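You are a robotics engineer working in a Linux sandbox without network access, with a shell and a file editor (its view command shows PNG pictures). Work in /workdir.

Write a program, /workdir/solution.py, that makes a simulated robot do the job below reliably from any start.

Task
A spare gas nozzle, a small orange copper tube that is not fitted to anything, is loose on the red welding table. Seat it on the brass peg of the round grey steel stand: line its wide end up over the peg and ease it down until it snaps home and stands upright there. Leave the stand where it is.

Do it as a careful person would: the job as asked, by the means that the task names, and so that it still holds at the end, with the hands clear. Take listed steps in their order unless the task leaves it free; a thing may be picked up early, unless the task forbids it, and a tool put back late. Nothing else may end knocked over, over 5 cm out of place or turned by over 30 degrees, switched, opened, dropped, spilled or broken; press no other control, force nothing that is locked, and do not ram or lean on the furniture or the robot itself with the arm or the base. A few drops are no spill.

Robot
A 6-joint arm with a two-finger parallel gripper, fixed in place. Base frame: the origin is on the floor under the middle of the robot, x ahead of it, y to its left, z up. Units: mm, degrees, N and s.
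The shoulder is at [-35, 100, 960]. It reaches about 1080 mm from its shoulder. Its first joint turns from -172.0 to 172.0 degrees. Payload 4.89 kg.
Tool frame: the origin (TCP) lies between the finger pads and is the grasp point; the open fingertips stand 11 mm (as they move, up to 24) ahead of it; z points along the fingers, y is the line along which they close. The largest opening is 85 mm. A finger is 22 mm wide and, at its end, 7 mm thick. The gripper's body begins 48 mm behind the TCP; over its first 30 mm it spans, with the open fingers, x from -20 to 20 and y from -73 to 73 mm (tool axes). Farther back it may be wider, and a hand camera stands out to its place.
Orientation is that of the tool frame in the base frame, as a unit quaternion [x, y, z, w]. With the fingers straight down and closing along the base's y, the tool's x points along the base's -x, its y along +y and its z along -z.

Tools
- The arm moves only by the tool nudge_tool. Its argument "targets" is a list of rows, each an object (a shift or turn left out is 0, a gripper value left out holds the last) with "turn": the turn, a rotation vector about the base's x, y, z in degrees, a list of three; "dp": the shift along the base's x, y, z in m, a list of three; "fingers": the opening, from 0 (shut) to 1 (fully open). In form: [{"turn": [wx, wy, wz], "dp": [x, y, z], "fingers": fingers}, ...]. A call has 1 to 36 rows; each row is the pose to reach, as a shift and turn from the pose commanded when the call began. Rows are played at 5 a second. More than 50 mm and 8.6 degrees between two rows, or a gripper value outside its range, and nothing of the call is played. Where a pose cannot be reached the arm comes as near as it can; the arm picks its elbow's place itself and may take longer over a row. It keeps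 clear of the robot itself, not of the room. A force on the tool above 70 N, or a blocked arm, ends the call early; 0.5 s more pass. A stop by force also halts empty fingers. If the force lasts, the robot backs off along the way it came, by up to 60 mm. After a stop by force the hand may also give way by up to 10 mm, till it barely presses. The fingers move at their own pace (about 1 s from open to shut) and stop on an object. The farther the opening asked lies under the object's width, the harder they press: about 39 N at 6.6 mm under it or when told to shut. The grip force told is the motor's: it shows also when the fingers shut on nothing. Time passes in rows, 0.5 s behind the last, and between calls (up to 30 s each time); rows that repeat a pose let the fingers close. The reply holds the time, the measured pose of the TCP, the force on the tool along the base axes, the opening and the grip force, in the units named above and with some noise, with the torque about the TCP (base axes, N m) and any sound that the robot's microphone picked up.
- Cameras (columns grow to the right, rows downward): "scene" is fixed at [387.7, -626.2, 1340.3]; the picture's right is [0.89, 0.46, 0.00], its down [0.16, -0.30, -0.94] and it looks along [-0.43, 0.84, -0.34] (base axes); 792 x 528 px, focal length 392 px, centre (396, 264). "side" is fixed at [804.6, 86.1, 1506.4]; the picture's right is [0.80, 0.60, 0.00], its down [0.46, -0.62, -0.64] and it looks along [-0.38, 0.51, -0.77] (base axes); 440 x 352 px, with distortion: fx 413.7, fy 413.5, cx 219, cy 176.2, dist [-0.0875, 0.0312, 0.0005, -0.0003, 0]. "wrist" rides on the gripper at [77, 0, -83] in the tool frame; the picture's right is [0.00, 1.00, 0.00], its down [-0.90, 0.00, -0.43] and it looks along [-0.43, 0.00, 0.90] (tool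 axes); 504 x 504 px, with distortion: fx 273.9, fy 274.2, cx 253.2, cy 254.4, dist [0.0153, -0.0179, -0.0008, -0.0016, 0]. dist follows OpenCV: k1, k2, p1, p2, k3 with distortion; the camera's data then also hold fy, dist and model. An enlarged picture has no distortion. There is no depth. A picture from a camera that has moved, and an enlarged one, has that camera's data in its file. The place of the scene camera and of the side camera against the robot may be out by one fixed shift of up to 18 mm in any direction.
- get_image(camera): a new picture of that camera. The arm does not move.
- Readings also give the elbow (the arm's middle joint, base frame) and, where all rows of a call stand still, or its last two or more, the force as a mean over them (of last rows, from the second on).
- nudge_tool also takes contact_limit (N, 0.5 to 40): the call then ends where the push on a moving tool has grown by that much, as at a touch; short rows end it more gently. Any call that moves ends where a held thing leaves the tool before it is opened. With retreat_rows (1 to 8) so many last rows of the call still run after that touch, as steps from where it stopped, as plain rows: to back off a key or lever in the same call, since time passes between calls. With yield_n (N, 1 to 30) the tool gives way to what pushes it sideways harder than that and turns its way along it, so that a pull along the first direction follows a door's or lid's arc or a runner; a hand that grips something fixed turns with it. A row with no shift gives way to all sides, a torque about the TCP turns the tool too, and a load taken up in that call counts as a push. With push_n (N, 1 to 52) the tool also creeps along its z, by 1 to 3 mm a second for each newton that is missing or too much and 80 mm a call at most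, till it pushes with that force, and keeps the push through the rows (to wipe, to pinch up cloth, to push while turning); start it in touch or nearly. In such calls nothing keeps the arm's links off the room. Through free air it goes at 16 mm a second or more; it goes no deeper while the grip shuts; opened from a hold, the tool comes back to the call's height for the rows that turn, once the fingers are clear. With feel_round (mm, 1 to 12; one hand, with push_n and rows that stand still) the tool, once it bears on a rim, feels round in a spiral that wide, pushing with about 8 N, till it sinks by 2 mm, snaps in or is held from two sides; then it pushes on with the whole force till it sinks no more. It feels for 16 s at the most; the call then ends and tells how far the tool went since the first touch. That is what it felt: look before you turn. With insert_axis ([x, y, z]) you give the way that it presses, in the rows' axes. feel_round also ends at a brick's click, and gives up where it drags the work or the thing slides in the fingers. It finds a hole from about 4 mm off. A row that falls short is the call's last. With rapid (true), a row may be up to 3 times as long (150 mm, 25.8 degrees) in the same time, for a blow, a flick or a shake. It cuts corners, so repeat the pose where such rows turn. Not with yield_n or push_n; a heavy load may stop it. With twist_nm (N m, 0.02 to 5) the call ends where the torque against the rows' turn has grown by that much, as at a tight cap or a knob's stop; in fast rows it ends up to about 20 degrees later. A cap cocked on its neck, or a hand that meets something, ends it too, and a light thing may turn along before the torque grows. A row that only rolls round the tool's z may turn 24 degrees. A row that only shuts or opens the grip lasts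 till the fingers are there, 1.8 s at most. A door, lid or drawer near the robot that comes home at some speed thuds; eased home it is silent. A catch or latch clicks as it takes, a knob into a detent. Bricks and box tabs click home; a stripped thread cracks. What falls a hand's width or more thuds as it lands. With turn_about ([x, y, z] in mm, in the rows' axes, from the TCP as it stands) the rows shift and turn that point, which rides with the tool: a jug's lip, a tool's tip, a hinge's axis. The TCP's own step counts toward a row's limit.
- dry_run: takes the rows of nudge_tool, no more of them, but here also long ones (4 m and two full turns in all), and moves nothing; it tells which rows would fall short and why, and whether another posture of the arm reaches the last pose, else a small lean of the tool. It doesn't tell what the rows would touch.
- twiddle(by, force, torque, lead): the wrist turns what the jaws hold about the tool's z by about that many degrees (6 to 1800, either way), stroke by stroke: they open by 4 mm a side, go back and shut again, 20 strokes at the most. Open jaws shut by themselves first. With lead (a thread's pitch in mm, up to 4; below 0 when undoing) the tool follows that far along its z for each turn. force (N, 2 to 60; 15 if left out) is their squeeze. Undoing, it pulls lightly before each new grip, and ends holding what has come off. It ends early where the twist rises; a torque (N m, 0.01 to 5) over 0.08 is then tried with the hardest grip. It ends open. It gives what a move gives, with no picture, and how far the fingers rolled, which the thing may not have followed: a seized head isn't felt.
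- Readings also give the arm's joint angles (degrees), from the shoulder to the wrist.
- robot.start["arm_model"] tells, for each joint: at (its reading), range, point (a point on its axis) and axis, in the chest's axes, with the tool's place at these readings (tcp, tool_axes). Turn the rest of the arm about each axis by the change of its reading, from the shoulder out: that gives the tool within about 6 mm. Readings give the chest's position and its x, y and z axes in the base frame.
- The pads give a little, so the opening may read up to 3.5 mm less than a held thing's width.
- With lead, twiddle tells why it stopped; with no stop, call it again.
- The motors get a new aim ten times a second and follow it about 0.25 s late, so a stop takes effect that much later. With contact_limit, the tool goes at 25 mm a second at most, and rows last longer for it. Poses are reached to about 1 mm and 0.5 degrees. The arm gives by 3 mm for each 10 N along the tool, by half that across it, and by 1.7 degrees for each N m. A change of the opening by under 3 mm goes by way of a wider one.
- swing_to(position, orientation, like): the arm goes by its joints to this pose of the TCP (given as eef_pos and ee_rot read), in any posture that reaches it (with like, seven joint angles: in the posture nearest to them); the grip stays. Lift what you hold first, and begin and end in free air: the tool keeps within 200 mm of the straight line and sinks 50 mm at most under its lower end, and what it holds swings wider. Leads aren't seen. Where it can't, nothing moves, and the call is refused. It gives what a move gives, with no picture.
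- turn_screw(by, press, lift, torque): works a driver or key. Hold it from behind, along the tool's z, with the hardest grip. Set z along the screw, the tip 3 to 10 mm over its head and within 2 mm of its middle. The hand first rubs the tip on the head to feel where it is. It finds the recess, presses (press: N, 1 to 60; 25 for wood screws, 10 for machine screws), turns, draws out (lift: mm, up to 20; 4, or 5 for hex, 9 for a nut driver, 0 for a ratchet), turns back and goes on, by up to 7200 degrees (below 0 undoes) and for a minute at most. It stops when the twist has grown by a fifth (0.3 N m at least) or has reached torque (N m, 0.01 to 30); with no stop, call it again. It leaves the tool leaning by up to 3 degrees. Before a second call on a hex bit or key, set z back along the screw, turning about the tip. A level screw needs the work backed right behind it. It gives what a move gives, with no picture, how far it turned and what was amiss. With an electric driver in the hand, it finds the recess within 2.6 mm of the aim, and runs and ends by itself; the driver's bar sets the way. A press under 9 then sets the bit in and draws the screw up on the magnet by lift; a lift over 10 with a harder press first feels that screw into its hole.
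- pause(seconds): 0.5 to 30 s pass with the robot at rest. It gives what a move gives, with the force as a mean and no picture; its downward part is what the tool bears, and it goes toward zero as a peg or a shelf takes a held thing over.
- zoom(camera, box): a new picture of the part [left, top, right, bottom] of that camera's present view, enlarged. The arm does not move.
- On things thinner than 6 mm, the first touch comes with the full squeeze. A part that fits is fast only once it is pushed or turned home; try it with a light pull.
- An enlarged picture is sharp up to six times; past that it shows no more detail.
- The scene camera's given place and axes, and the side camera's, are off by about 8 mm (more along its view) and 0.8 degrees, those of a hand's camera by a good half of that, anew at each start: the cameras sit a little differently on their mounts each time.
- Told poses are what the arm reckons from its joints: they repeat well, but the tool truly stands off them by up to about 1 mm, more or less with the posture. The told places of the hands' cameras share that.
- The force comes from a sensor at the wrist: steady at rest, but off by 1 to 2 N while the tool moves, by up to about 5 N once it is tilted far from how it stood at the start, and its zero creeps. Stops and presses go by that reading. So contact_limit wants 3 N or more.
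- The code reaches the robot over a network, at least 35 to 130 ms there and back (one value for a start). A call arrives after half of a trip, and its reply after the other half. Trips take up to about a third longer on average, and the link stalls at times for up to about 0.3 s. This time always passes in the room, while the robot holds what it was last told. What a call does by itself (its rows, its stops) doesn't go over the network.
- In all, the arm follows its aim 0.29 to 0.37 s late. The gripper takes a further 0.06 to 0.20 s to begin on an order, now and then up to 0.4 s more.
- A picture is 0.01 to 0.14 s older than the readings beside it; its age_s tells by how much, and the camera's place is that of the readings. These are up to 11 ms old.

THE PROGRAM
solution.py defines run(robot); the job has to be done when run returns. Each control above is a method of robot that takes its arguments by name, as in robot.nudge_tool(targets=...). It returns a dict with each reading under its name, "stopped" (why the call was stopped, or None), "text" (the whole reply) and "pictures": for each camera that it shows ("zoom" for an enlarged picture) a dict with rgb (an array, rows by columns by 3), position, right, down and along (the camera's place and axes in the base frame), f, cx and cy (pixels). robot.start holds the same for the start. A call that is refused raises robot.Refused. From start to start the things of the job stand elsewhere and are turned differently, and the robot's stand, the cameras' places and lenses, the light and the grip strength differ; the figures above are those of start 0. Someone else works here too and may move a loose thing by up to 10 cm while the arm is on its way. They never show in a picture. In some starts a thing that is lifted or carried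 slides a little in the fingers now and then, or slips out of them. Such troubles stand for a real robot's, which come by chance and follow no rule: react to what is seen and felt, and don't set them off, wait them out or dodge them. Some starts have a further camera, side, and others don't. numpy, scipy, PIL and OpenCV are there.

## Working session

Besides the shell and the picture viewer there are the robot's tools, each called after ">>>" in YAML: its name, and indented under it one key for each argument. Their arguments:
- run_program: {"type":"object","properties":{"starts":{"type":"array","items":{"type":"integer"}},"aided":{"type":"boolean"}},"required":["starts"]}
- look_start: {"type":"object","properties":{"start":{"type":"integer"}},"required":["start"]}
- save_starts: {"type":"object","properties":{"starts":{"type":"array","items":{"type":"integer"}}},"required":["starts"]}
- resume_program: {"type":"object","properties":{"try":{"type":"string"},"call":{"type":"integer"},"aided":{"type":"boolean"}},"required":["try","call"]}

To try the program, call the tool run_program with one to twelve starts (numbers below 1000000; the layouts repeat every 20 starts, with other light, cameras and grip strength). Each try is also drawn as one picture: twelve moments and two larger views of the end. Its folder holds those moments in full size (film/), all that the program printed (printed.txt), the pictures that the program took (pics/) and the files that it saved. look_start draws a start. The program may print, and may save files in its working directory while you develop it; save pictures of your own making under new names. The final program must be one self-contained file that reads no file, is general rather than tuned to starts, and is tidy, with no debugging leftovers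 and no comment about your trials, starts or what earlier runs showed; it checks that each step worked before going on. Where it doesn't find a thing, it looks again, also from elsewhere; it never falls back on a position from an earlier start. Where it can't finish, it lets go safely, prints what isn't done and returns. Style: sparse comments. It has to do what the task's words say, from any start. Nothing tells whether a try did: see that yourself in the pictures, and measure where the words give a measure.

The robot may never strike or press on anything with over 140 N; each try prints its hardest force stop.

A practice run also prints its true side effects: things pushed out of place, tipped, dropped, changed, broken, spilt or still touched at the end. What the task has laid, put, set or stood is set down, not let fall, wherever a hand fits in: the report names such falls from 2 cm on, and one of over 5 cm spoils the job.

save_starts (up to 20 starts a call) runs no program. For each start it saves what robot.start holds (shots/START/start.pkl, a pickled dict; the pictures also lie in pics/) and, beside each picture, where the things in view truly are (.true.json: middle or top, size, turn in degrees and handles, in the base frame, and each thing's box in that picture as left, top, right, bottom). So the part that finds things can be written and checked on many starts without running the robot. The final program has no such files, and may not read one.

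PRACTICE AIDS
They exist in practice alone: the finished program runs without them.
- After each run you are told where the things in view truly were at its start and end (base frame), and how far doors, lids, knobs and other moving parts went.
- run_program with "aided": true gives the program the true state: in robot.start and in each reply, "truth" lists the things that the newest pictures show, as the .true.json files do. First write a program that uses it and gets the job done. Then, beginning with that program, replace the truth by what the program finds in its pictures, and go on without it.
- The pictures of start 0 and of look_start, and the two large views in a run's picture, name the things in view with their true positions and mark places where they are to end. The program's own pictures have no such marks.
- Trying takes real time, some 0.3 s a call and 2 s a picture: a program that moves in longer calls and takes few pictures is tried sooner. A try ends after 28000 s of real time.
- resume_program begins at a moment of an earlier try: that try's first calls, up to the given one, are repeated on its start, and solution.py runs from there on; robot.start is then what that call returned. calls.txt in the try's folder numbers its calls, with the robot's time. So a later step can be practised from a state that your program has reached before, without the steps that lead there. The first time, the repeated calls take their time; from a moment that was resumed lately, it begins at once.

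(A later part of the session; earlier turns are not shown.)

View /workdir/runs/029_start52348/film.png

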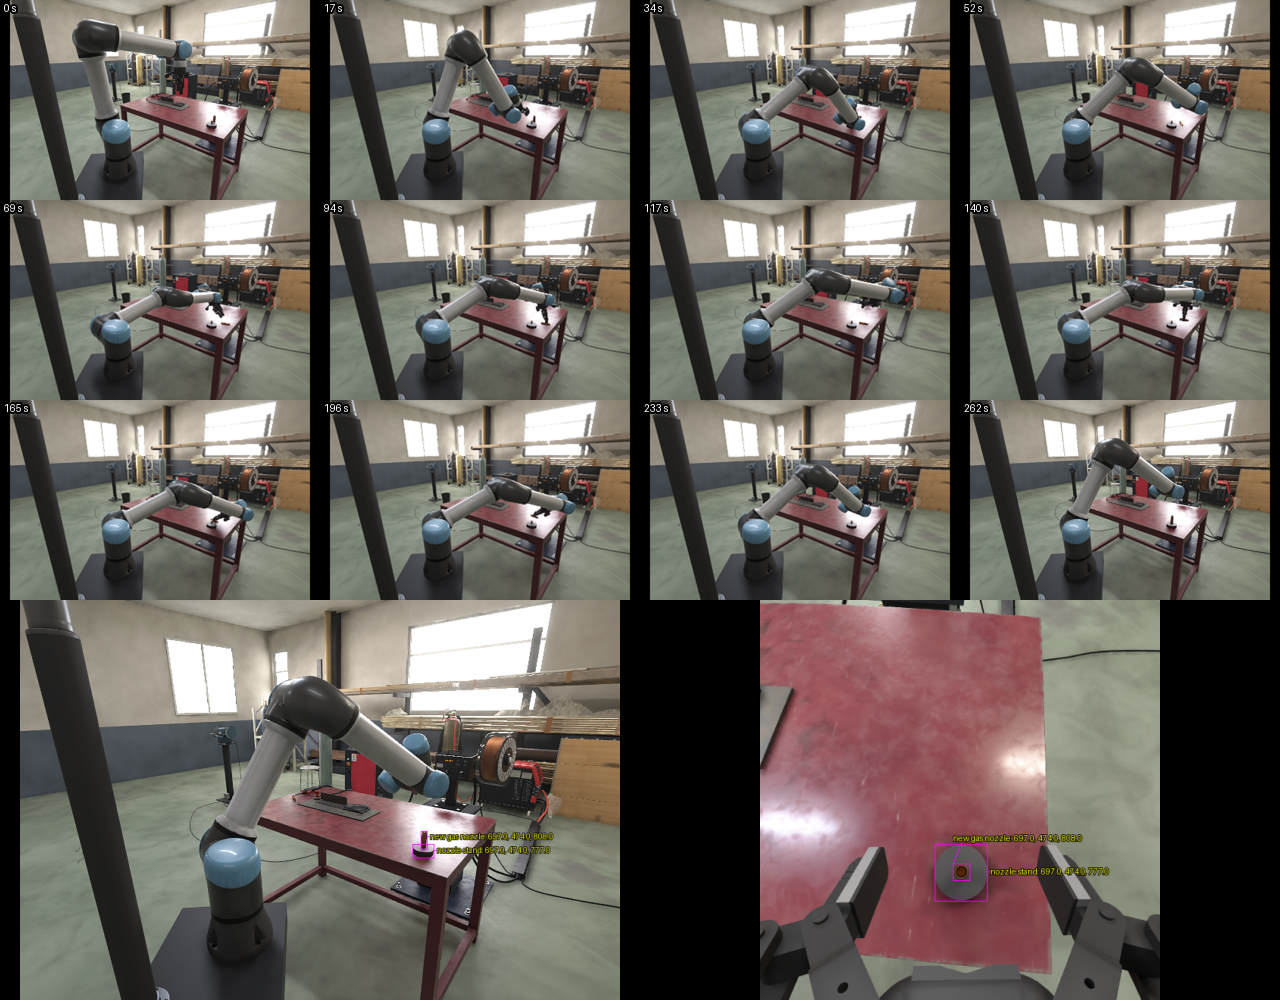

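View /workdir/runs/028_start52343/film.png

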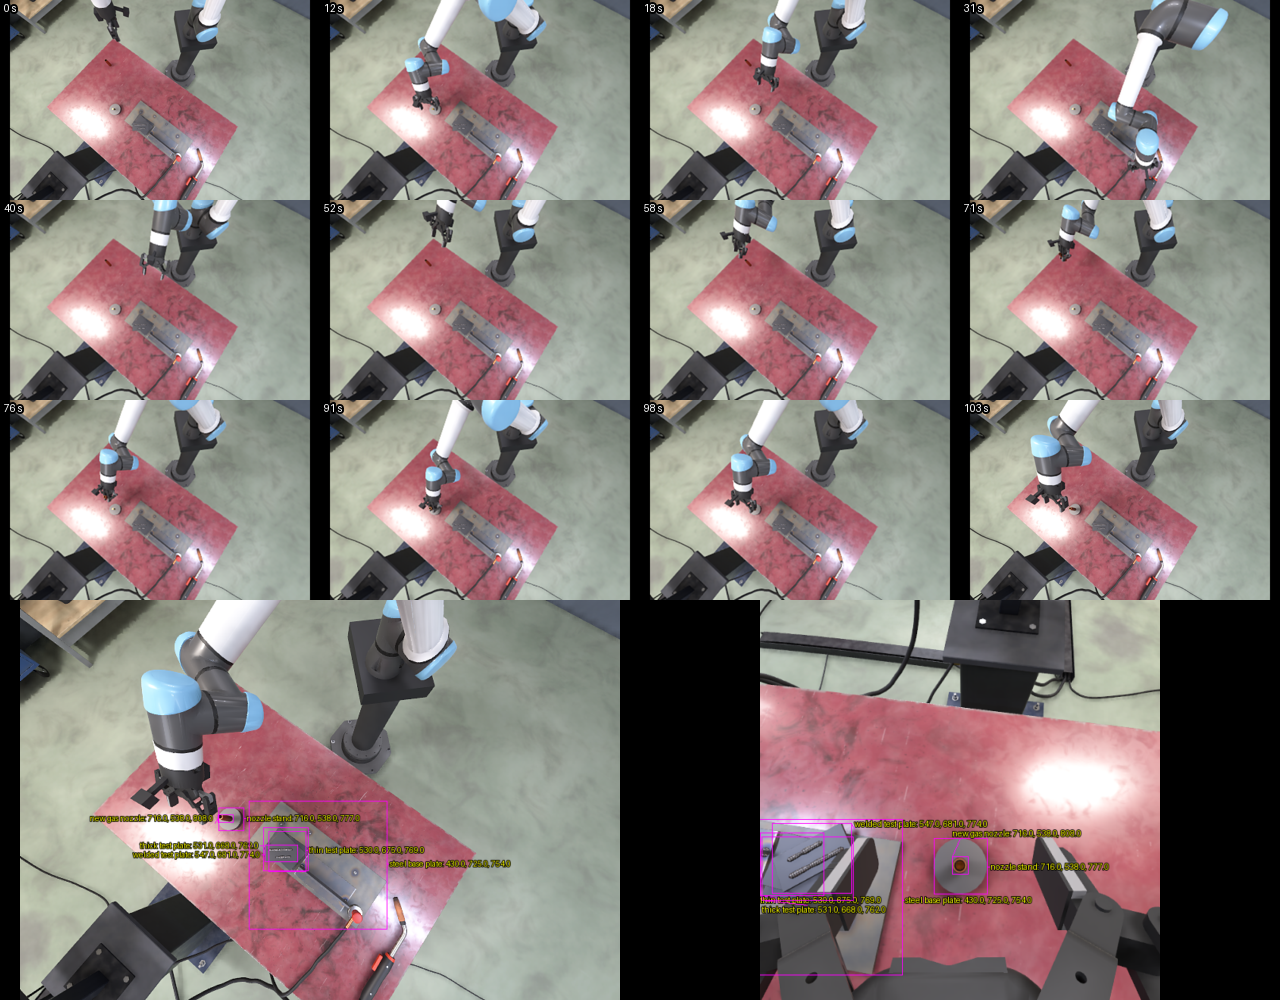

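```bash
cd /workdir && sed -n 1,430p solution.py
```

```text
"""Seat the loose gas nozzle on the brass peg of its stand.

The hand leans outward with its camera on top, which gives the arm its full reach and lets
the camera look down the bore of the held nozzle at the peg. Units: mm, degrees, N.
"""
from collections import namedtuple
from itertools import product

import cv2
import numpy as np
from scipy.optimize import least_squares
from scipy.spatial.transform import Rotation

TABLE_HEIGHT = 750.0
DISC_RADIUS, DISC_HEIGHT = 39.8, 23.0
PEG_RADIUS, PEG_HEIGHT = 5.9, 31.0
LENGTH, BODY_RADIUS = 70.0, 10.4
TIP_RADII = (8.0, 6.66)
MOUTH_RADIUS = 9.0
BORE_CONE = 10.5  # seen from farther off its axis, the nozzle's wall hides the peg

SKEW = 14.0  # the hand's usual heading off the radial
SKEWS = (5.0, 338.0)  # between these the last joint stays off its stops
MAX_LEAN = 50.0  # leaning more would bring the wrist down to the table
REACH = 1060.0
ARM_LENGTH, WRIST_OFFSET, WRIST_LINK, HAND_LENGTH = 812.0, 133.0, 100.0, 242.0
FULL_OPENING, PAD_WIDTH = 85.0, 22.0
MAX_ROWS = 36

HOVER_HEIGHT, CLEAR_HEIGHT = 160.0, 250.0
MAP_CELL = 10.0
ATTEMPTS = 40
STANDING_LEAN = 47.0  # a lying nozzle taken at this lean can be stood up by a quarter turn
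UP = np.array([0.0, 0.0, 1.0])
FINGERS_DOWN = Rotation.from_quat([0, 1, 0, 0])

# The hand's pose, the width and the opening of the fingers, and the nozzle's ends once they have shut.
Grip = namedtuple("Grip", "pos rot width opening nozzle")


class Trouble(Exception):
    pass


def norm(v):
    return np.linalg.norm(v, axis=-1)


def unit(v):
    return v / norm(v)


def apart(a, b):
    return norm((a - b)[..., :2])


def across(normal):
    first = unit(np.cross(np.eye(3)[np.abs(normal).argmin()], normal))
    return np.array([first, np.cross(normal, first)])


def compass(count):
    angles = np.linspace(0, 2 * np.pi, count, endpoint=False)
    return np.stack([np.cos(angles), np.sin(angles)], -1)


def lattice(centre, basis, half, step):
    ticks = np.arange(-half, half + 1) * step
    return centre + ticks[None, :, None] * basis[0] + ticks[:, None, None] * basis[1]


def rings(radii, heights):
    return np.array([[r * c, r * s, z] for r in radii for z in heights for c, s in compass(40)])


def heading_of(v):
    return np.degrees(np.arctan2(v[1], v[0]))


def finger_length(opening):
    return np.interp(opening, (20, 40, 70, 85), (24, 22, 15.5, 11))


def in_hand(points, width, opening, camera):
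    """Whether the hand meets any of these points (tool frame) as it closes from an opening to a width."""
    x, y, back = np.abs(points[:, 0]) - 2, np.abs(points[:, 1]) - 2, 2 - points[:, 2]
    from_tips = back + finger_length(width)
    half_depth = np.interp(back, (14, 48, 74, 82), (PAD_WIDTH / 2, 20, 28, 56))
    half_span = np.interp(from_tips, (5, 10, 28, 80), (opening / 2 + 8, opening / 2 + 17, opening / 2 + 18, 73))
    between_fingers = (y < width / 2 - 5) & (back < 45)
    within = (from_tips > 0) & (x < half_depth) & (y < half_span) & ~between_fingers
    return within.any() or (norm(points - camera) < 40).any()


def facing(heading, lean, roll=0.0):
    """The tool leaning from straight down toward a heading, camera on the upper side."""
    return Rotation.from_euler("ZYX", [heading - 180, lean, roll], degrees=True) * FINGERS_DOWN


def lying_grip(nozzle, turn=0, lean=STANDING_LEAN, twist=0, station=LENGTH / 2, opening=45):
    """A grip at `station` from the mouth, heading `turn` off the line from tip to mouth.

    A quarter turn takes the nozzle by its two ends. The fingers straighten out a small `twist`.
    """
    tip, mouth = nozzle
    width = 2 * BODY_RADIUS
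    if turn % 180:
        width, opening, station = LENGTH, FULL_OPENING, LENGTH / 2
    rot = facing(heading_of(mouth - tip) + turn + twist, lean)
    point = mouth + station * unit(tip - mouth)
    lowest = rot.apply([-np.sign(lean) * PAD_WIDTH / 2, 0, finger_length(width)])
    aligned = point + Rotation.from_euler("z", twist, degrees=True).apply(nozzle - point)
    return Grip(point - 7.5 * UP - lowest, rot, width, opening, aligned)


# Pictures

class View:
    def __init__(self, picture, shift=0.0):
        self.rgb = np.asarray(picture["rgb"], np.float32)
        self.eye = np.asarray(picture["position"], float) + shift
        self.axes = np.array([picture[key] for key in ("right", "down", "along")], float)
        self.focal = np.array([picture["f"], picture.get("fy", picture["f"])])
        self.centre = np.array([picture["cx"], picture["cy"]])
        self.dist = picture.get("dist", np.zeros(5))
        self.size = np.array(self.rgb.shape[1::-1])

    def project(self, points):
        local = (points - self.eye) @ self.axes.T
        x, y = np.moveaxis(local[..., :2] / np.maximum(local[..., 2:], 1e-3), -1, 0)
        k1, k2, p1, p2, k3 = self.dist
        r2 = np.minimum(x * x + y * y, 3.0)
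        gain = 1 + r2 * (k1 + r2 * (k2 + r2 * k3)) + 2 * p1 * y + 2 * p2 * x
        return np.stack([x * gain + p2 * r2, y * gain + p1 * r2], -1) * self.focal + self.centre

    def pixel(self, point):
        return norm(point - self.eye) / self.focal[0]

    def through(self, points, origin, normal=UP):
        """Where the lines of sight to these points meet a plane."""
        rays = points - self.eye
        return self.eye + rays * ((origin - self.eye) @ normal / (rays @ normal))[..., None]

    def sample(self, points, blur=1.0):
        """The colours at a two-dimensional array of points, and which of them are in view."""
        uv = np.clip(self.project(points), -9, 9999).astype(np.float32)
        image = cv2.GaussianBlur(self.rgb, (0, 0), blur)
        rgb = cv2.remap(image, uv[..., 0], uv[..., 1], cv2.INTER_LINEAR, borderMode=cv2.BORDER_REPLICATE)
        return rgb, ((uv >= 1) & (uv <= self.size - 2)).all(-1)


def is_red(rgb):
    return (rgb[..., 0] > 1.35 * rgb[..., 1]) & (rgb[..., 0] > 1.2 * rgb[..., 2])


def is_dark_copper(rgb):
    red, green, blue = np.moveaxis(rgb, -1, 0)
    return (red > 2.8 * blue + 8) & (red > 1.7 * green) & (green > 0.85 * blue)


def is_copper(rgb):
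    red, green, blue = np.moveaxis(rgb, -1, 0)
    return is_dark_copper(rgb) | ((green > 1.25 * blue + 3) & (red > 1.3 * green))


def patches(mask, step):
    """The connected parts of a mask with cells of `step` mm, bridged over highlights."""
    for operation, size in ((cv2.MORPH_CLOSE, 8), (cv2.MORPH_OPEN, 2.5)):
        mask = cv2.morphologyEx(mask.astype(np.uint8), operation, np.ones((int(size / step) | 1,) * 2))
    count, labels = cv2.connectedComponents(mask)
    return [labels == k for k in range(1, count)]


def glow(rgb):
    """High on lit copper; low on the table, on steel, in glare and in shade."""
    return rgb @ np.float32([1.0, 2.0, -2.5])


def circle_votes(rgb, seen, radii, signs):
    """For each radius (in cells) and each cell, how much of a circle round it is an edge."""
    def slopes(image):
        return (cv2.Sobel(image, cv2.CV_32F, *order, scale=0.125) for order in ((1, 0), (0, 1)))

    gx, gy = slopes(np.log(rgb + 25))
    glow_x, glow_y = slopes(glow(rgb))
    xx, xy, yy = ((a * b).sum(-1) * seen for a, b in ((gx, gx), (gx, gy), (gy, gy)))
    rows, columns = seen.shape
    pad = int(max(radii)) + 2
    votes = np.zeros((len(radii), rows, columns), np.float32)
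    rays = compass(48)
    for c, s in rays:
        radial = np.maximum(c * c * xx + 2 * c * s * xy + s * s * yy, 0)
        edge = np.maximum(np.sqrt(radial) - 2 * np.sqrt(np.maximum(xx + yy - radial, 0)), 0)
        edge /= edge + 0.04
        edges = {sign: np.pad(edge * (sign * (c * glow_x + s * glow_y) >= 0), pad) for sign in set(signs)}
        for vote, radius, sign in zip(votes, radii, signs):
            i, j = pad + round(radius * s), pad + round(radius * c)
            vote += edges[sign][i:i + rows, j:j + columns]
    return votes / len(rays)


def find_circle(view, guess, radii, reach, depth=0.0, normal=UP, signs=(0,), visible=None, share=0.6):
    """The centre of concentric circles of known radii, or None if less than `share` of them shows.

    It is sought within `reach` of the guess in their plane and within `depth` along the line of sight.
    `signs` tells for each whether the glow rises (1) or falls (-1) outward, or may do either (0).
    """
    def sample(points, blur):
        rgb, seen = view.sample(points, blur)
        return rgb, (seen & visible(points) if visible else seen)

    basis = across(normal)
    pixel = view.pixel(guess)
    step = max(pixel, max(radii) / 45, reach / 120)
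    spread = depth / norm(guess - view.eye)
    scales = 1 + np.linspace(-spread, spread, 2 * int(np.ceil(1.5 * spread * max(radii) / step)) + 1)
    half = int((reach + max(radii) * scales[-1]) / step) + 4
    grid = lattice(guess, basis, half, step)
    votes = circle_votes(*sample(grid, max(1.0, 0.9 * step / pixel)),
                         np.outer(scales, radii).ravel() / step, np.tile(signs, len(scales)))
    votes = votes.reshape(len(scales), len(radii), *grid.shape[:2]).prod(1) * (norm(grid - guess) <= reach)
    k, i, j = np.unravel_index(votes.argmax(), votes.shape)
    fit = np.array([(j - half) * step, (i - half) * step, scales[k]])

    rays, sizes, signs = np.tile(compass(96), (len(radii), 1)), np.repeat(radii, 96), np.repeat(signs, 96)
    tolerance = 0.5 * pixel + 0.006 * max(radii)
    for width in (3 * step, 2 * step):
        ticks = np.linspace(-width, width, 41)
        flat = fit[:2] + rays[:, None] * (sizes[:, None] * fit[2] + ticks)[..., None]
        rgb, seen = sample(guess + flat @ basis, 1.0)
        slope = norm(np.gradient(rgb / (rgb.mean(1, keepdims=True) + 25), ticks / pixel, axis=1))
        slope *= signs[:, None] * np.gradient(glow(rgb), axis=1) >= 0
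        peak = slope.argmax(1)
        good = seen.all(1) & (peak > 1) & (peak < len(ticks) - 2) & (slope.max(1) > 0.02)
        if good.mean() < share:
            return None
        edges = flat[np.arange(len(peak)), peak][good]

        def miss(x):
            return np.append(norm(edges - x[:2]) - sizes[good] * x[2], 0 if depth else 1e3 * (x[2] - 1))

        fit = least_squares(miss, fit, loss="cauchy", f_scale=tolerance).x
    if np.sum(np.abs(miss(fit)) < 2 * tolerance) < share * len(sizes):
        return None
    return view.eye + (guess + fit[:2] @ basis - view.eye) / fit[2]


def table_patch(view, height, step):
    """A top view of what the camera sees of a level plane: points, colours and validity."""
    centre = view.through(view.eye + view.axes[2], height * UP)
    grid = lattice(centre, across(UP), int(1.3 * norm(centre - view.eye) / step), step)
    return (grid, *view.sample(grid, 0.8))


def spot_stands(view, table):
    """Grey discs of the stand's size, the likeliest first."""
    step = 2.0
    grid, rgb, seen = table_patch(view, table + DISC_HEIGHT, step)
    votes = circle_votes(rgb, seen, np.array([0.97, 1.0, 1.03]) * DISC_RADIUS / step, (0, 0, 0)).max(0)
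    votes *= cv2.blur(is_red(rgb).astype(np.float32), (25, 25)) < 0.35
    peaks = (votes == cv2.dilate(votes, np.ones((25, 25)))) & (votes > 0.4)
    return grid[peaks][np.argsort(-votes[peaks])][:3]


def spot_nozzles(view, table):
    """The middles of copper patches of about the nozzle's size, the likeliest first."""
    step = 1.2
    grid, rgb, seen = table_patch(view, table + LENGTH / 2, step)
    dark = is_dark_copper(rgb)
    found = []
    for patch in patches(is_copper(rgb) & seen, step):
        area = patch.sum() * step ** 2
        if 550 < area < 3500 or (area <= 550 and dark[patch].sum() * step ** 2 > 80):
            found.append((abs(np.log(area / 1100)), grid[patch].mean(0)))
    return [middle for _, middle in sorted(found, key=lambda item: item[0])[:4]]


def find_stand(view, guess, reach):
    """The middle of the disc's top, if the peg stands on it."""
    disc = find_circle(view, guess, [DISC_RADIUS], reach, depth=25, share=0.55)
    if disc is None or find_circle(view, disc + PEG_HEIGHT * UP, [PEG_RADIUS], 3, share=0.4) is None:
        return None
    return disc


def find_tip(view, guess, reach, depth, axis=UP):
    return find_circle(view, guess, TIP_RADII, reach, depth, axis, signs=(-1, 1))


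def find_mouth(view, tip, axis):
    """The middle of the wide end, as seen through the bore."""
    def in_bore(points):
        return norm(view.through(points, tip, axis) - tip) < TIP_RADII[1] - 0.3

    guess = tip - LENGTH * axis
    mouth = find_circle(view, guess, [MOUTH_RADIUS], 14, normal=axis, visible=in_bore, share=0.28)
    return None if mouth is None else tip + LENGTH * unit(mouth - tip)


def find_peg(view, tip, mouth, guess):
    """The middle of the peg's top, as seen through the bore."""
    axis = unit(tip - mouth)

    def in_bore(points):
        return ((norm(view.through(points, tip, axis) - tip) < TIP_RADII[1] - 0.3)
                & (norm(view.through(points, mouth, axis) - mouth) < MOUTH_RADIUS - 0.3))

    return find_circle(view, guess, [PEG_RADIUS], 6, visible=in_bore, share=0.4)


def find_lying(view, guess, stand):
    """Tip and mouth of a loose nozzle that lies on the table, on the disc or against it."""
    step = 0.4
    grid = lattice(guess, across(UP), int(1.25 * LENGTH / step), step)
    rgb, seen = view.sample(grid, 1.5)
    patch = max(patches(is_copper(rgb) & seen, step), key=np.sum, default=None)
    off_border = cv2.erode(seen.astype(np.uint8), np.ones((5, 5)), borderValue=0)
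    if patch is None or patch.sum() * step ** 2 < 800 or not off_border[patch].all():
        return None
    middle = grid[patch].mean(0)
    frame = np.linalg.svd(grid[patch] - middle, full_matrices=False)[2]
    along, side, _ = frame @ (grid[patch] - middle).T
    if not (60 < np.ptp(along) < 82 and 17 < np.ptp(side) < 26):
        return None
    ends = np.array([along.min(), along.max()])
    widths = [np.ptp(side[np.abs(along - end) < 7]) for end in ends]
    if not 1.2 < np.ptp(widths) < 7:
        return None
    ends = middle + np.outer(ends[np.argsort(widths)], frame[0])

    # A nozzle that is fitted to a torch has no bare table at its wide end.
    beyond = lattice(ends[1] + 7 * unit(ends[1] - ends[0]), across(UP), 2, 1.5)
    rgb = view.sample(beyond)[0]
    if np.mean(is_red(rgb) | (rgb.min(-1) > 170) | (apart(beyond, stand) < DISC_RADIUS + 10)) < 0.4:
        return None

    share = np.linspace(0, 1, 71)
    line = view.through(ends[0] + np.outer(share, ends[1] - ends[0]), stand + BODY_RADIUS * UP)
    borne = share[apart(line, stand) < DISC_RADIUS]
    if len(borne) == 0:
        lifts = np.zeros(2)
    elif borne.max() < 0.5:
        lifts = np.array([1 / (1 - borne.max()), 0])
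    elif borne.min() > 0.5:
        lifts = np.array([0, 1 / borne.min()])
    else:
        lifts = np.ones(2)
    heights = stand[2] + BODY_RADIUS + DISC_HEIGHT * (lifts - 1)
    tip, mouth = (view.through(end, height * UP) for end, height in zip(ends, heights))
    return (tip + mouth) / 2 + np.outer([0.5, -0.5], LENGTH * unit(tip - mouth))


# The arm

class Arm:
    def __init__(self, robot):
        self.robot = robot
        self.state = robot.start
        self.heard = ""
        self.shoulder = np.add(robot.start["chest position"], robot.start["arm_model"]["point"][0])
        self.hub = self.shoulder * [1, 1, 0]
        self.camera = robot.start["pictures"]["wrist"]
        view = View(self.camera)
        self.mount = self.rot.inv().apply(view.eye - self.pos)
        self.mount_axes = self.rot.inv().apply(view.axes)
        self.mount_error = np.zeros(3)

    @property
    def pos(self):
        return np.array(self.state["eef_pos"], float)

    @property
    def rot(self):
        return Rotation.from_quat(self.state["ee_rot"])

    @property
    def holding(self):
        return self.state["grip_force"] > 5 and self.state["gripper_width"] > 12

    def polar(self, point):
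        return np.array([apart(point, self.hub), heading_of(point - self.hub), point[2]])

    def place(self, radius, bearing, height):
        return self.hub + [radius * np.cos(np.radians(bearing)), radius * np.sin(np.radians(bearing)), height]

    def angles(self, pos, rot):
        """Skew, lean and roll, with the skew's seam between the last joint's stops."""
        heading, lean, roll = (rot * FINGERS_DOWN.inv()).as_euler("ZYX", degrees=True)
        seam = (sum(SKEWS) - 360) / 2
        return np.array([seam + (heading + 180 - self.polar(pos)[1] - seam) % 360, lean, roll])

    def attitude(self, point, skew, lean, roll=0.0):
        return facing(self.polar(point)[1] + skew, lean, roll)

    def slack(self, pos, rot):
        """How much farther the arm could stretch at this pose."""
        fingers = rot.apply(UP)
        wrist = pos - HAND_LENGTH * fingers - self.shoulder
        side = np.arctan2(wrist[1], wrist[0]) + np.arccos(min(WRIST_OFFSET / norm(wrist[:2]), 1))
        normal = np.array([np.cos(side), np.sin(side), 0])
        return ARM_LENGTH - norm(wrist - WRIST_OFFSET * normal + WRIST_LINK * unit(np.cross(normal, fingers)))

    def can_reach(self, pos, rot, spare=0.0):
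        return (SKEWS[0] <= self.angles(pos, rot)[0] <= SKEWS[1]
                and min(self.slack(pos, rot), self.slack(pos + 130 * UP, rot)) > spare)

    def row(self, pos, rot):
        """The row for a pose, drawn in toward the robot if it is out of reach."""
        pos = self.place(*self.polar(pos) + [min(self.slack(pos, rot), 0), 0, 0])
        turn = (rot * self.rot.inv()).as_rotvec(degrees=True)
        return {"dp": ((pos - self.pos) / 1000).tolist(), "turn": turn.tolist()}

    def play(self, rows, **options):
        self.state = self.robot.nudge_tool(targets=rows, **options)
        self.heard += str(self.state.get("heard", ""))
        return not self.state["stopped"]

    def path(self, start, goal, step=35.0):
        """The poses from one pose to another, along an arc round the robot."""
        first, last = (np.append(self.polar(pos), self.angles(pos, rot)) for pos, rot in (start, goal))
        change = last - first
        way = norm(np.array([change[0], np.radians(change[1]) * max(first[0], last[0]), change[2]]))
        count = int(max(way / step, norm(change[3:] + [change[1], 0, 0]) / 6.5)) + 1
        return [(self.place(r, b, z), facing(b + skew, lean, roll))
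                for r, b, z, skew, lean, roll in np.linspace(first, last, count + 1)[1:]]

    def move(self, pos, rot=None, step=35.0, **options):
        """Go to a pose; False if the arm was stopped on the way."""
        poses = self.path((self.pos, self.rot), (pos, self.rot if rot is None else rot), step)
        poses.append(poses[-1])
```

```bash
cd /workdir && sed -n 431,860p solution.py
```

```text
        calls = (poses[k:k + MAX_ROWS] for k in range(0, len(poses), MAX_ROWS))
        return all(self.play([self.row(*pose) for pose in call], **options) for call in calls)

    def reach(self, pos, rot=None, within=3.0, **options):
        rot = self.rot if rot is None else rot
        for _ in range(3):
            if not self.move(pos, rot, **options):
                return False
            if norm(self.pos - pos) < within:
                break
        return norm(self.pos - pos) < 3

    def rise(self, height):
        if self.pos[2] < height - 3:
            self.move(np.append(self.pos[:2], height), step=12)

    def lower(self, distance, limit):
        depths = np.linspace(0, distance, int(np.clip(distance / 2, 1, MAX_ROWS)) + 1)[1:]
        return self.play([{"dp": [0, 0, -depth / 1000]} for depth in depths], contact_limit=limit)

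    def fingers(self, opening):
        self.play([{"fingers": opening / FULL_OPENING}] * 3)

    def look(self):
        picture = self.robot.get_image(camera="wrist")["pictures"]["wrist"]
        return View(picture, self.rot.apply(self.mount_error))

    def zoom(self, point, radius):
        right, down, along = self.rot.apply(self.mount_axes)
        eye = self.pos + self.rot.apply(self.mount + self.mount_error)
        whole = View(dict(self.camera, position=eye, right=right, down=down, along=along))
        half = int(np.clip(1.25 * radius / whole.pixel(point), 42, whole.size.min() // 2))
        u, v = (int(c) for c in np.clip(whole.project(point), half, whole.size - half))
        reply = self.robot.zoom(camera="wrist", box=[u - half, v - half, u + half, v + half])
        return View(reply["pictures"]["zoom"], self.rot.apply(self.mount_error))


# The job

class Job:
    """`stand` is the middle of the disc's top. `nozzle` holds the tip (the narrow end) and the
    mouth as last known, and `held` the same two points in the tool's frame."""

    def __init__(self, robot):
        self.robot = robot
        self.arm = Arm(robot)
        self.table = TABLE_HEIGHT
        self.lean = 43.0
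        self.opening = FULL_OPENING
        self.stand = self.nozzle = self.held = None
        self.blocked = []
        self.ground = lattice(self.arm.hub + self.table * UP, across(UP), int(REACH / MAP_CELL), MAP_CELL)
        self.bare = np.zeros(self.ground.shape[:2], bool)
        self.stand_shape = np.vstack([rings(np.linspace(10, DISC_RADIUS, 7), (0, -11)),
                                      rings([PEG_RADIUS], np.linspace(8, PEG_HEIGHT, 4))])

    @property
    def peg(self):
        return self.stand + PEG_HEIGHT * UP

    def attitude(self, point):
        return self.arm.attitude(point, SKEW, self.lean)

    def hover(self, point, height=HOVER_HEIGHT, rot=None):
        self.arm.rise(self.table + min(height, HOVER_HEIGHT))
        return self.arm.reach(np.append(point[:2], self.table + height), self.attitude(point) if rot is None else rot)

    # Finding things

    def table_bearings(self):
        """Bearings that cover the red table's reachable part, as the fixed cameras show it."""
        bearings = np.arange(-150, 151, 5)
        ground = np.array([[self.arm.place(r, b, self.table) for r in range(450, int(REACH), 20)] for b in bearings])
        red = np.zeros(ground.shape[:2], bool)
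        for picture in self.robot.start["pictures"].values():
            rgb, seen = View(picture).sample(ground)
            red |= is_red(rgb) & seen
        area = red.sum(1)
        if area.max() < 5:
            return self.arm.polar(self.arm.pos)[1] + np.array([0, -35, 35])
        low, high = bearings[area >= 0.25 * area.max()][[0, -1]]
        cover = np.linspace(low, high, 2 * int(np.ceil((high - low + 1) / 35)) + 1)[1::2]
        return sorted(cover, key=lambda b: abs(b - self.arm.polar(self.arm.pos)[1]))

    def viewpoints(self, near):
        """Radius, bearing and height over the table of the places to look from."""
        if near is not None:
            radius, bearing, _ = self.arm.polar(near)
            yield max(radius - 170, 480), bearing, HOVER_HEIGHT
            yield max(radius - 250, 480), bearing + 6, 250
        for radius, height, offset in ((550, 250, 0), (700, 250, 15), (480, 320, -15)):
            for bearing in self.table_bearings():
                yield radius, bearing + offset, height

    def look(self):
        """A wrist picture; it also adds to the map of bare table."""
        view = self.arm.look()
        rgb, seen = view.sample(self.ground)
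        self.bare |= is_red(rgb) & seen
        return view

    def search(self, name, spot, confirm, near):
        for radius, bearing, height in self.viewpoints(near):
            self.hover(self.arm.place(radius, bearing, 0), height)
            for guess in spot(self.look(), self.table):
                found = confirm(guess) if apart(guess, self.arm.hub) < REACH + 30 else None
                if found is not None:
                    return found
        raise Trouble(f"the {name} was not found within reach")

    def locate_stand(self):
        def confirm(guess):
            return find_stand(self.arm.zoom(guess, DISC_RADIUS + 25), guess, 10)

        self.stand = self.search("stand", spot_stands, confirm, self.stand)

    def calibrate(self):
        """Sight the stand from three sides; that gives its place and the camera's true mount."""
        arm = self.arm
        equations, sightings = [np.hstack([np.zeros((3, 3)), 0.02 * np.eye(3)])], [np.zeros(3)]
        for skew, lean in ((6, 43), (38, 43), (SKEW, 60)):
            rot = arm.attitude(self.stand, skew, lean)
            arm.move(self.stand + rot.apply(85 * unit(arm.mount)), rot)
            disc = find_stand(arm.zoom(self.stand, DISC_RADIUS + 15), self.stand, 25)
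            if disc is None:
                return False
            equations.append(np.hstack([np.eye(3), -arm.rot.as_matrix()]))
            sightings.append(disc)
        equations, sightings = np.vstack(equations), np.concatenate(sightings)
        fit = np.linalg.lstsq(equations, sightings, rcond=None)[0]
        if np.abs(equations @ fit - sightings).max() > 1.2 or norm(fit[3:]) > 35:
            return False
        self.stand, arm.mount_error = fit[:3], fit[3:]
        self.table = self.stand[2] - DISC_HEIGHT
        x, _, z = arm.mount + arm.mount_error
        self.lean = np.clip(np.degrees(np.arctan2(x, -z)), 39, 49)
        return True

    def measure_stand(self):
        for _ in range(4):
            self.locate_stand()
            if self.calibrate():
                return
        raise Trouble("the stand could not be measured")

    def sight_standing(self, top, reach, depth=12):
        view = self.arm.zoom(top, TIP_RADII[0] + reach)
        tip = find_tip(view, top, reach, depth)
        if tip is None or tip[2] < self.table + LENGTH - 6:
            return None
        if tip[2] > self.table + LENGTH + 35 and apart(tip, self.stand) > DISC_RADIUS:
            # Upside down, the wide end looks like a tip that is nearer to the camera.
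            mouth = view.through(tip, (self.table + LENGTH) * UP)
            return np.array([mouth - LENGTH * UP, mouth])
        return np.array([tip, tip - LENGTH * UP])

    def sight_nozzle(self, guess):
        x, y, _ = guess
        self.hover(guess)
        nozzle = self.sight_standing(np.array([x, y, self.table + LENGTH + 15]), 30, 30)
        if nozzle is None:
            guess = np.array([x, y, self.table + BODY_RADIUS])
            nozzle = find_lying(self.arm.zoom(guess, LENGTH), guess, self.stand)
        return nozzle

    def locate_nozzle(self):
        near = self.stand if self.nozzle is None else self.nozzle.mean(0)
        nozzle = None if self.nozzle is None else self.sight_nozzle(near)
        self.nozzle = self.search("nozzle", spot_nozzles, self.sight_nozzle, near) if nozzle is None else nozzle

    @property
    def upright(self):
        return unit(self.nozzle[0] - self.nozzle[1])[2] > 0.9

    @property
    def upside_down(self):
        return unit(self.nozzle[1] - self.nozzle[0])[2] > 0.9

    @property
    def on_peg(self):
        return self.upright and apart(self.nozzle[0], self.stand) < 14 and self.nozzle[1, 2] < self.peg[2]

    # Picking up and putting down

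    def stand_in_tool(self, pos, rot):
        return rot.inv().apply(self.stand + self.stand_shape - pos)

    def fits(self, grip, spare=0.0):
        """Whether the hand can get to a grip and work its fingers there without touching anything known."""
        pos, rot, width, opening, _ = grip
        if any(norm(pos - old.pos) < 10 and (rot * old.rot.inv()).magnitude() < 0.3 for old in self.blocked):
            return False
        return (self.arm.can_reach(pos, rot, spare)
                and not in_hand(self.stand_in_tool(pos, rot), width, opening, self.arm.mount))

    def grips(self):
        skews = (SKEW, 45, 80, 320, 285)
        if self.upright:
            base = np.append((self.stand if self.on_peg else self.nozzle[1])[:2], self.nozzle[1, 2])
            for height, skew, opening in product((33, 51, 58), skews, (55, 36)):
                rot = self.arm.attitude(base, skew, self.lean)
                yield Grip(base + height * UP, rot, 2 * BODY_RADIUS, opening, self.nozzle)
        elif self.upside_down:
            for skew in skews:
                rot = self.arm.attitude(self.nozzle[0], skew, 90 - STANDING_LEAN)
                yield Grip(self.nozzle.mean(0) - rot.apply([6, 0, 19]), rot, 2 * BODY_RADIUS, 45, self.nozzle)
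        else:
            twists = (0, 7, -7, 14, -14)
            for twist, opening in product(twists, (45, 32)):
                yield lying_grip(self.nozzle, twist=twist, opening=opening)
            for opening, station, twist, turn, lean in product((40, 28), (35, 20, 50, 6, 63), twists,
                                                               (0, 180, 90, 270), (20, 0, 35, STANDING_LEAN)):
                yield lying_grip(self.nozzle, turn, lean, twist, station, opening)

    def grasp(self):
        """Come down round the nozzle and shut the fingers; True if it is held."""
        arm = self.arm
        grip = next(filter(self.fits, self.grips()), None)
        if grip is None:
            raise Trouble("the nozzle is where the hand cannot take it")
        pos, rot, width, self.opening, nozzle = grip
        self.hover(pos, rot=rot)
        arm.fingers(self.opening)
        for height, options in ((nozzle[:, 2].max() + 40, {"step": 15}), (pos[2], {"step": 8, "contact_limit": 6})):
            if not arm.reach(np.append(pos[:2], max(height, pos[2])), rot, **options):
                self.blocked.append(grip)
                return False
            if self.upright and not self.on_peg:
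                seen = self.sight_standing(nozzle[0], 12)
                if seen is None:
                    return False
                pos, nozzle = pos + (seen - nozzle)[0], seen
        arm.reach(pos, rot, within=0.7, step=3, contact_limit=6)
        arm.fingers(width + 8)
        arm.fingers(0)
        self.nozzle, self.held = nozzle, arm.rot.inv().apply(nozzle - arm.pos)
        return arm.holding and abs(arm.state["gripper_width"] - width) < 5

    def ends(self):
        return self.arm.pos + self.arm.rot.apply(self.held)

    def free_spots(self):
        """Points of bare table with room round them, the nearest first."""
        bare = cv2.morphologyEx(self.bare.astype(np.uint8), cv2.MORPH_CLOSE, np.ones((3, 3)))
        room = MAP_CELL * cv2.distanceTransform(bare, cv2.DIST_L2, 5)
        spots = self.ground[::2, ::2][((room > 60) & (apart(self.ground, self.stand) > 110))[::2, ::2]]
        if self.upright and apart(self.nozzle[1], self.stand) > 70:
            spots = np.vstack([spots, self.nozzle[1]])
        spots[:, 2] = self.table
        return spots[np.argsort(apart(spots, self.arm.pos))]

    def resting_places(self):
        """Grips that stand the held nozzle on a free spot, or else lay it so that the next grip can."""
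        arm = self.arm
        width = arm.state["gripper_width"]
        tip, mouth = self.held
        skew, lean, _ = arm.angles(arm.pos, arm.rot)
        laying_lean = lean - 90 if self.upside_down else lean
        standing_lean = np.degrees(np.arctan2(tip[0] - mouth[0], mouth[2] - tip[2]))
        stands = abs(standing_lean) < MAX_LEAN and abs(tip[1] - mouth[1]) < LENGTH / 2 and norm(mouth) > 28
        skews = sorted(np.arange(SKEW, SKEWS[1], 15), key=lambda other: abs(other - skew))
        for spot, new_skew in product(self.free_spots(), skews):
            rot = arm.attitude(spot, new_skew, standing_lean if stands else laying_lean)
            ends = rot.apply(self.held)
            pos = spot - (ends[1] if stands else np.append(ends.mean(0)[:2], ends[:, 2].min() - BODY_RADIUS))
            if stands or self.fits(lying_grip(pos + ends), spare=20):
                yield Grip(pos, rot, width, self.opening, pos + ends)

    def passes(self, place, height):
        """Whether the hand and the nozzle clear the stand on their way to a place at this height."""
        arm = self.arm
        tip, mouth = self.held
        hanging = 55 * unit(mouth - tip) if self.upright else 0  # it may have slid down in the fingers
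        core = np.linspace(tip, mouth + hanging, 16)
        start, goal = ((np.append(pos[:2], height), rot) for pos, rot in ((arm.pos, arm.rot), place[:2]))
        for pose in arm.path(start, goal, 10):
            points = self.stand_in_tool(*pose)
            if in_hand(points, place.width, place.width + 10, arm.mount) or norm(points - core[:, None]).min() < 18:
                return False
        return True

    def put_down(self):
        arm = self.arm
        if not arm.holding:
            return
        place = next((place for place in self.resting_places() if self.fits(place, spare=5)), None)
        if place is None:
            raise Trouble("no free spot for the nozzle was found")
        lowest = max(arm.pos[2], self.table + norm(self.held).max() + BODY_RADIUS + 10)
        height = next((height for height in lowest + np.arange(0, 90, 15) if self.passes(place, height)), lowest + 90)
        arm.rise(height)
        if arm.holding and arm.reach(np.append(place.pos[:2], height), place.rot, step=15):
            arm.lower(arm.pos[2] - place.pos[2] + 3, 4)

    def release(self):
        self.arm.fingers(self.opening)
        self.arm.rise(self.table + HOVER_HEIGHT)
        self.arm.fingers(FULL_OPENING)
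        self.held = None

    # Seating

    def sight_held(self):
        """Measure how the nozzle sits in the fingers; gives the picture, if one can see through the bore."""
        arm = self.arm
        if not arm.holding:
            return None
        tip, mouth = self.ends()
        view = arm.zoom(tip, 14)
        for reach in (10, 2):
            tip = find_tip(view, tip, reach, 2 * reach, unit(tip - mouth))
            mouth = None if tip is None else find_mouth(view, tip, unit(tip - mouth))
            if mouth is None:
                return None
        self.held = arm.rot.inv().apply([tip - arm.pos, mouth - arm.pos])
        return view if unit(tip - mouth) @ unit(view.eye - tip) > np.cos(np.radians(BORE_CONE)) else None

    def bring(self, target, rot=None, **options):
        """Put the held nozzle's mouth at a point, with its axis upright."""
        rot = self.arm.rot if rot is None else rot
        axis = rot.apply(unit(self.held[0] - self.held[1]))
        tilt = np.cross(axis, UP)
        if norm(tilt) > np.radians(1.5):
            rot = Rotation.from_rotvec(unit(tilt) * np.arccos(axis[2])) * rot
        return self.arm.reach(target - rot.apply(self.held[1]), rot, **options)

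    def carry(self):
        """Lift the nozzle and take it over the peg, checking the grip after each leg."""
        over = self.peg + 20 * UP
        start = np.append(self.ends()[1, :2], over[2])
        short = over + (start - over) * 65 / max(apart(start, over), 65)
        legs = ((start, None, {"step": 12}),
                (short, self.attitude(short), {"step": 15}),
                (over, self.attitude(over), {"step": 10, "contact_limit": 6}))
        return all(self.bring(point, rot, **options) and self.sight_held() for point, rot, options in legs)

    def line_up(self):
        """Centre the mouth just over the peg, as seen through the bore."""
        for _ in range(5):
            view = self.sight_held()
            tip, mouth = self.ends()
            peg = None if view is None else find_peg(view, tip, mouth, self.peg)
            if peg is None:
                return False
            self.stand = peg - PEG_HEIGHT * UP
            if apart(mouth, peg) < 0.8 and mouth[2] < peg[2] + 8:
                break
            self.bring(peg + 5 * UP, within=0.4, step=6)
        return apart(mouth, peg) < 2

    def sunk(self):
        return self.peg[2] - self.ends()[1, 2]

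    def enter(self):
        self.arm.lower(10 - self.sunk(), 4)
        return self.arm.holding and self.sunk() > 6

    def thread(self):
        """Get the held nozzle's mouth over the peg's end."""
        for _ in range(3):
            if not self.carry():
                return False
            if self.line_up():
                if self.enter():
                    return True
            elif self.sight_held():
                self.locate_stand()
        return False

    @property
    def snapped(self):
        return "snap" in self.arm.heard

    def press(self):
        for limit in (12, 20, 30):
            self.arm.lower(max(PEG_HEIGHT - self.sunk(), 0) + limit, limit)
            if self.snapped or not self.arm.holding:
                break

    def seated(self):
        """Whether the tip shows straight over the disc's middle, a nozzle's length above it."""
        self.hover(self.stand, self.nozzle[0, 2] - self.table + 50)
        disc = find_circle(self.arm.zoom(self.stand, DISC_RADIUS + 15), self.stand, [DISC_RADIUS], 15, depth=8)
        nozzle = self.sight_standing(self.nozzle[0], 10)
        if disc is None or nozzle is None:
            return False
        self.stand, self.nozzle = disc, nozzle
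        return norm(nozzle[1] - disc) < (3 if self.snapped else 1)

    def do(self):
        self.measure_stand()
        for _ in range(ATTEMPTS):
            self.locate_nozzle()
            if self.on_peg and self.seated():
                return
            if self.grasp():
                if self.on_peg or (self.upright and self.thread()):
                    self.press()
                else:
                    self.put_down()
                if not self.arm.holding:
                    print("The nozzle slipped out of the fingers.")
                self.nozzle = self.ends()
            self.release()
        raise Trouble("it did not go home in any attempt")

    def let_go(self):
        """Leave a held nozzle on the table or on whatever is under it, and draw the hand away."""
        if self.held is not None and self.arm.holding:
            try:
                self.put_down()
            except (Trouble, self.robot.Refused):
                self.arm.lower(self.ends()[:, 2].min() - self.table, 4)
        self.release()


def run(robot):
    job = Job(robot)
    try:
        job.do()
        job.arm.rise(job.table + CLEAR_HEIGHT)
        print("The nozzle is seated on the peg.")
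    except (Trouble, robot.Refused) as trouble:
        print(f"Not done, the nozzle is not seated: {trouble}")
        job.let_go()
```

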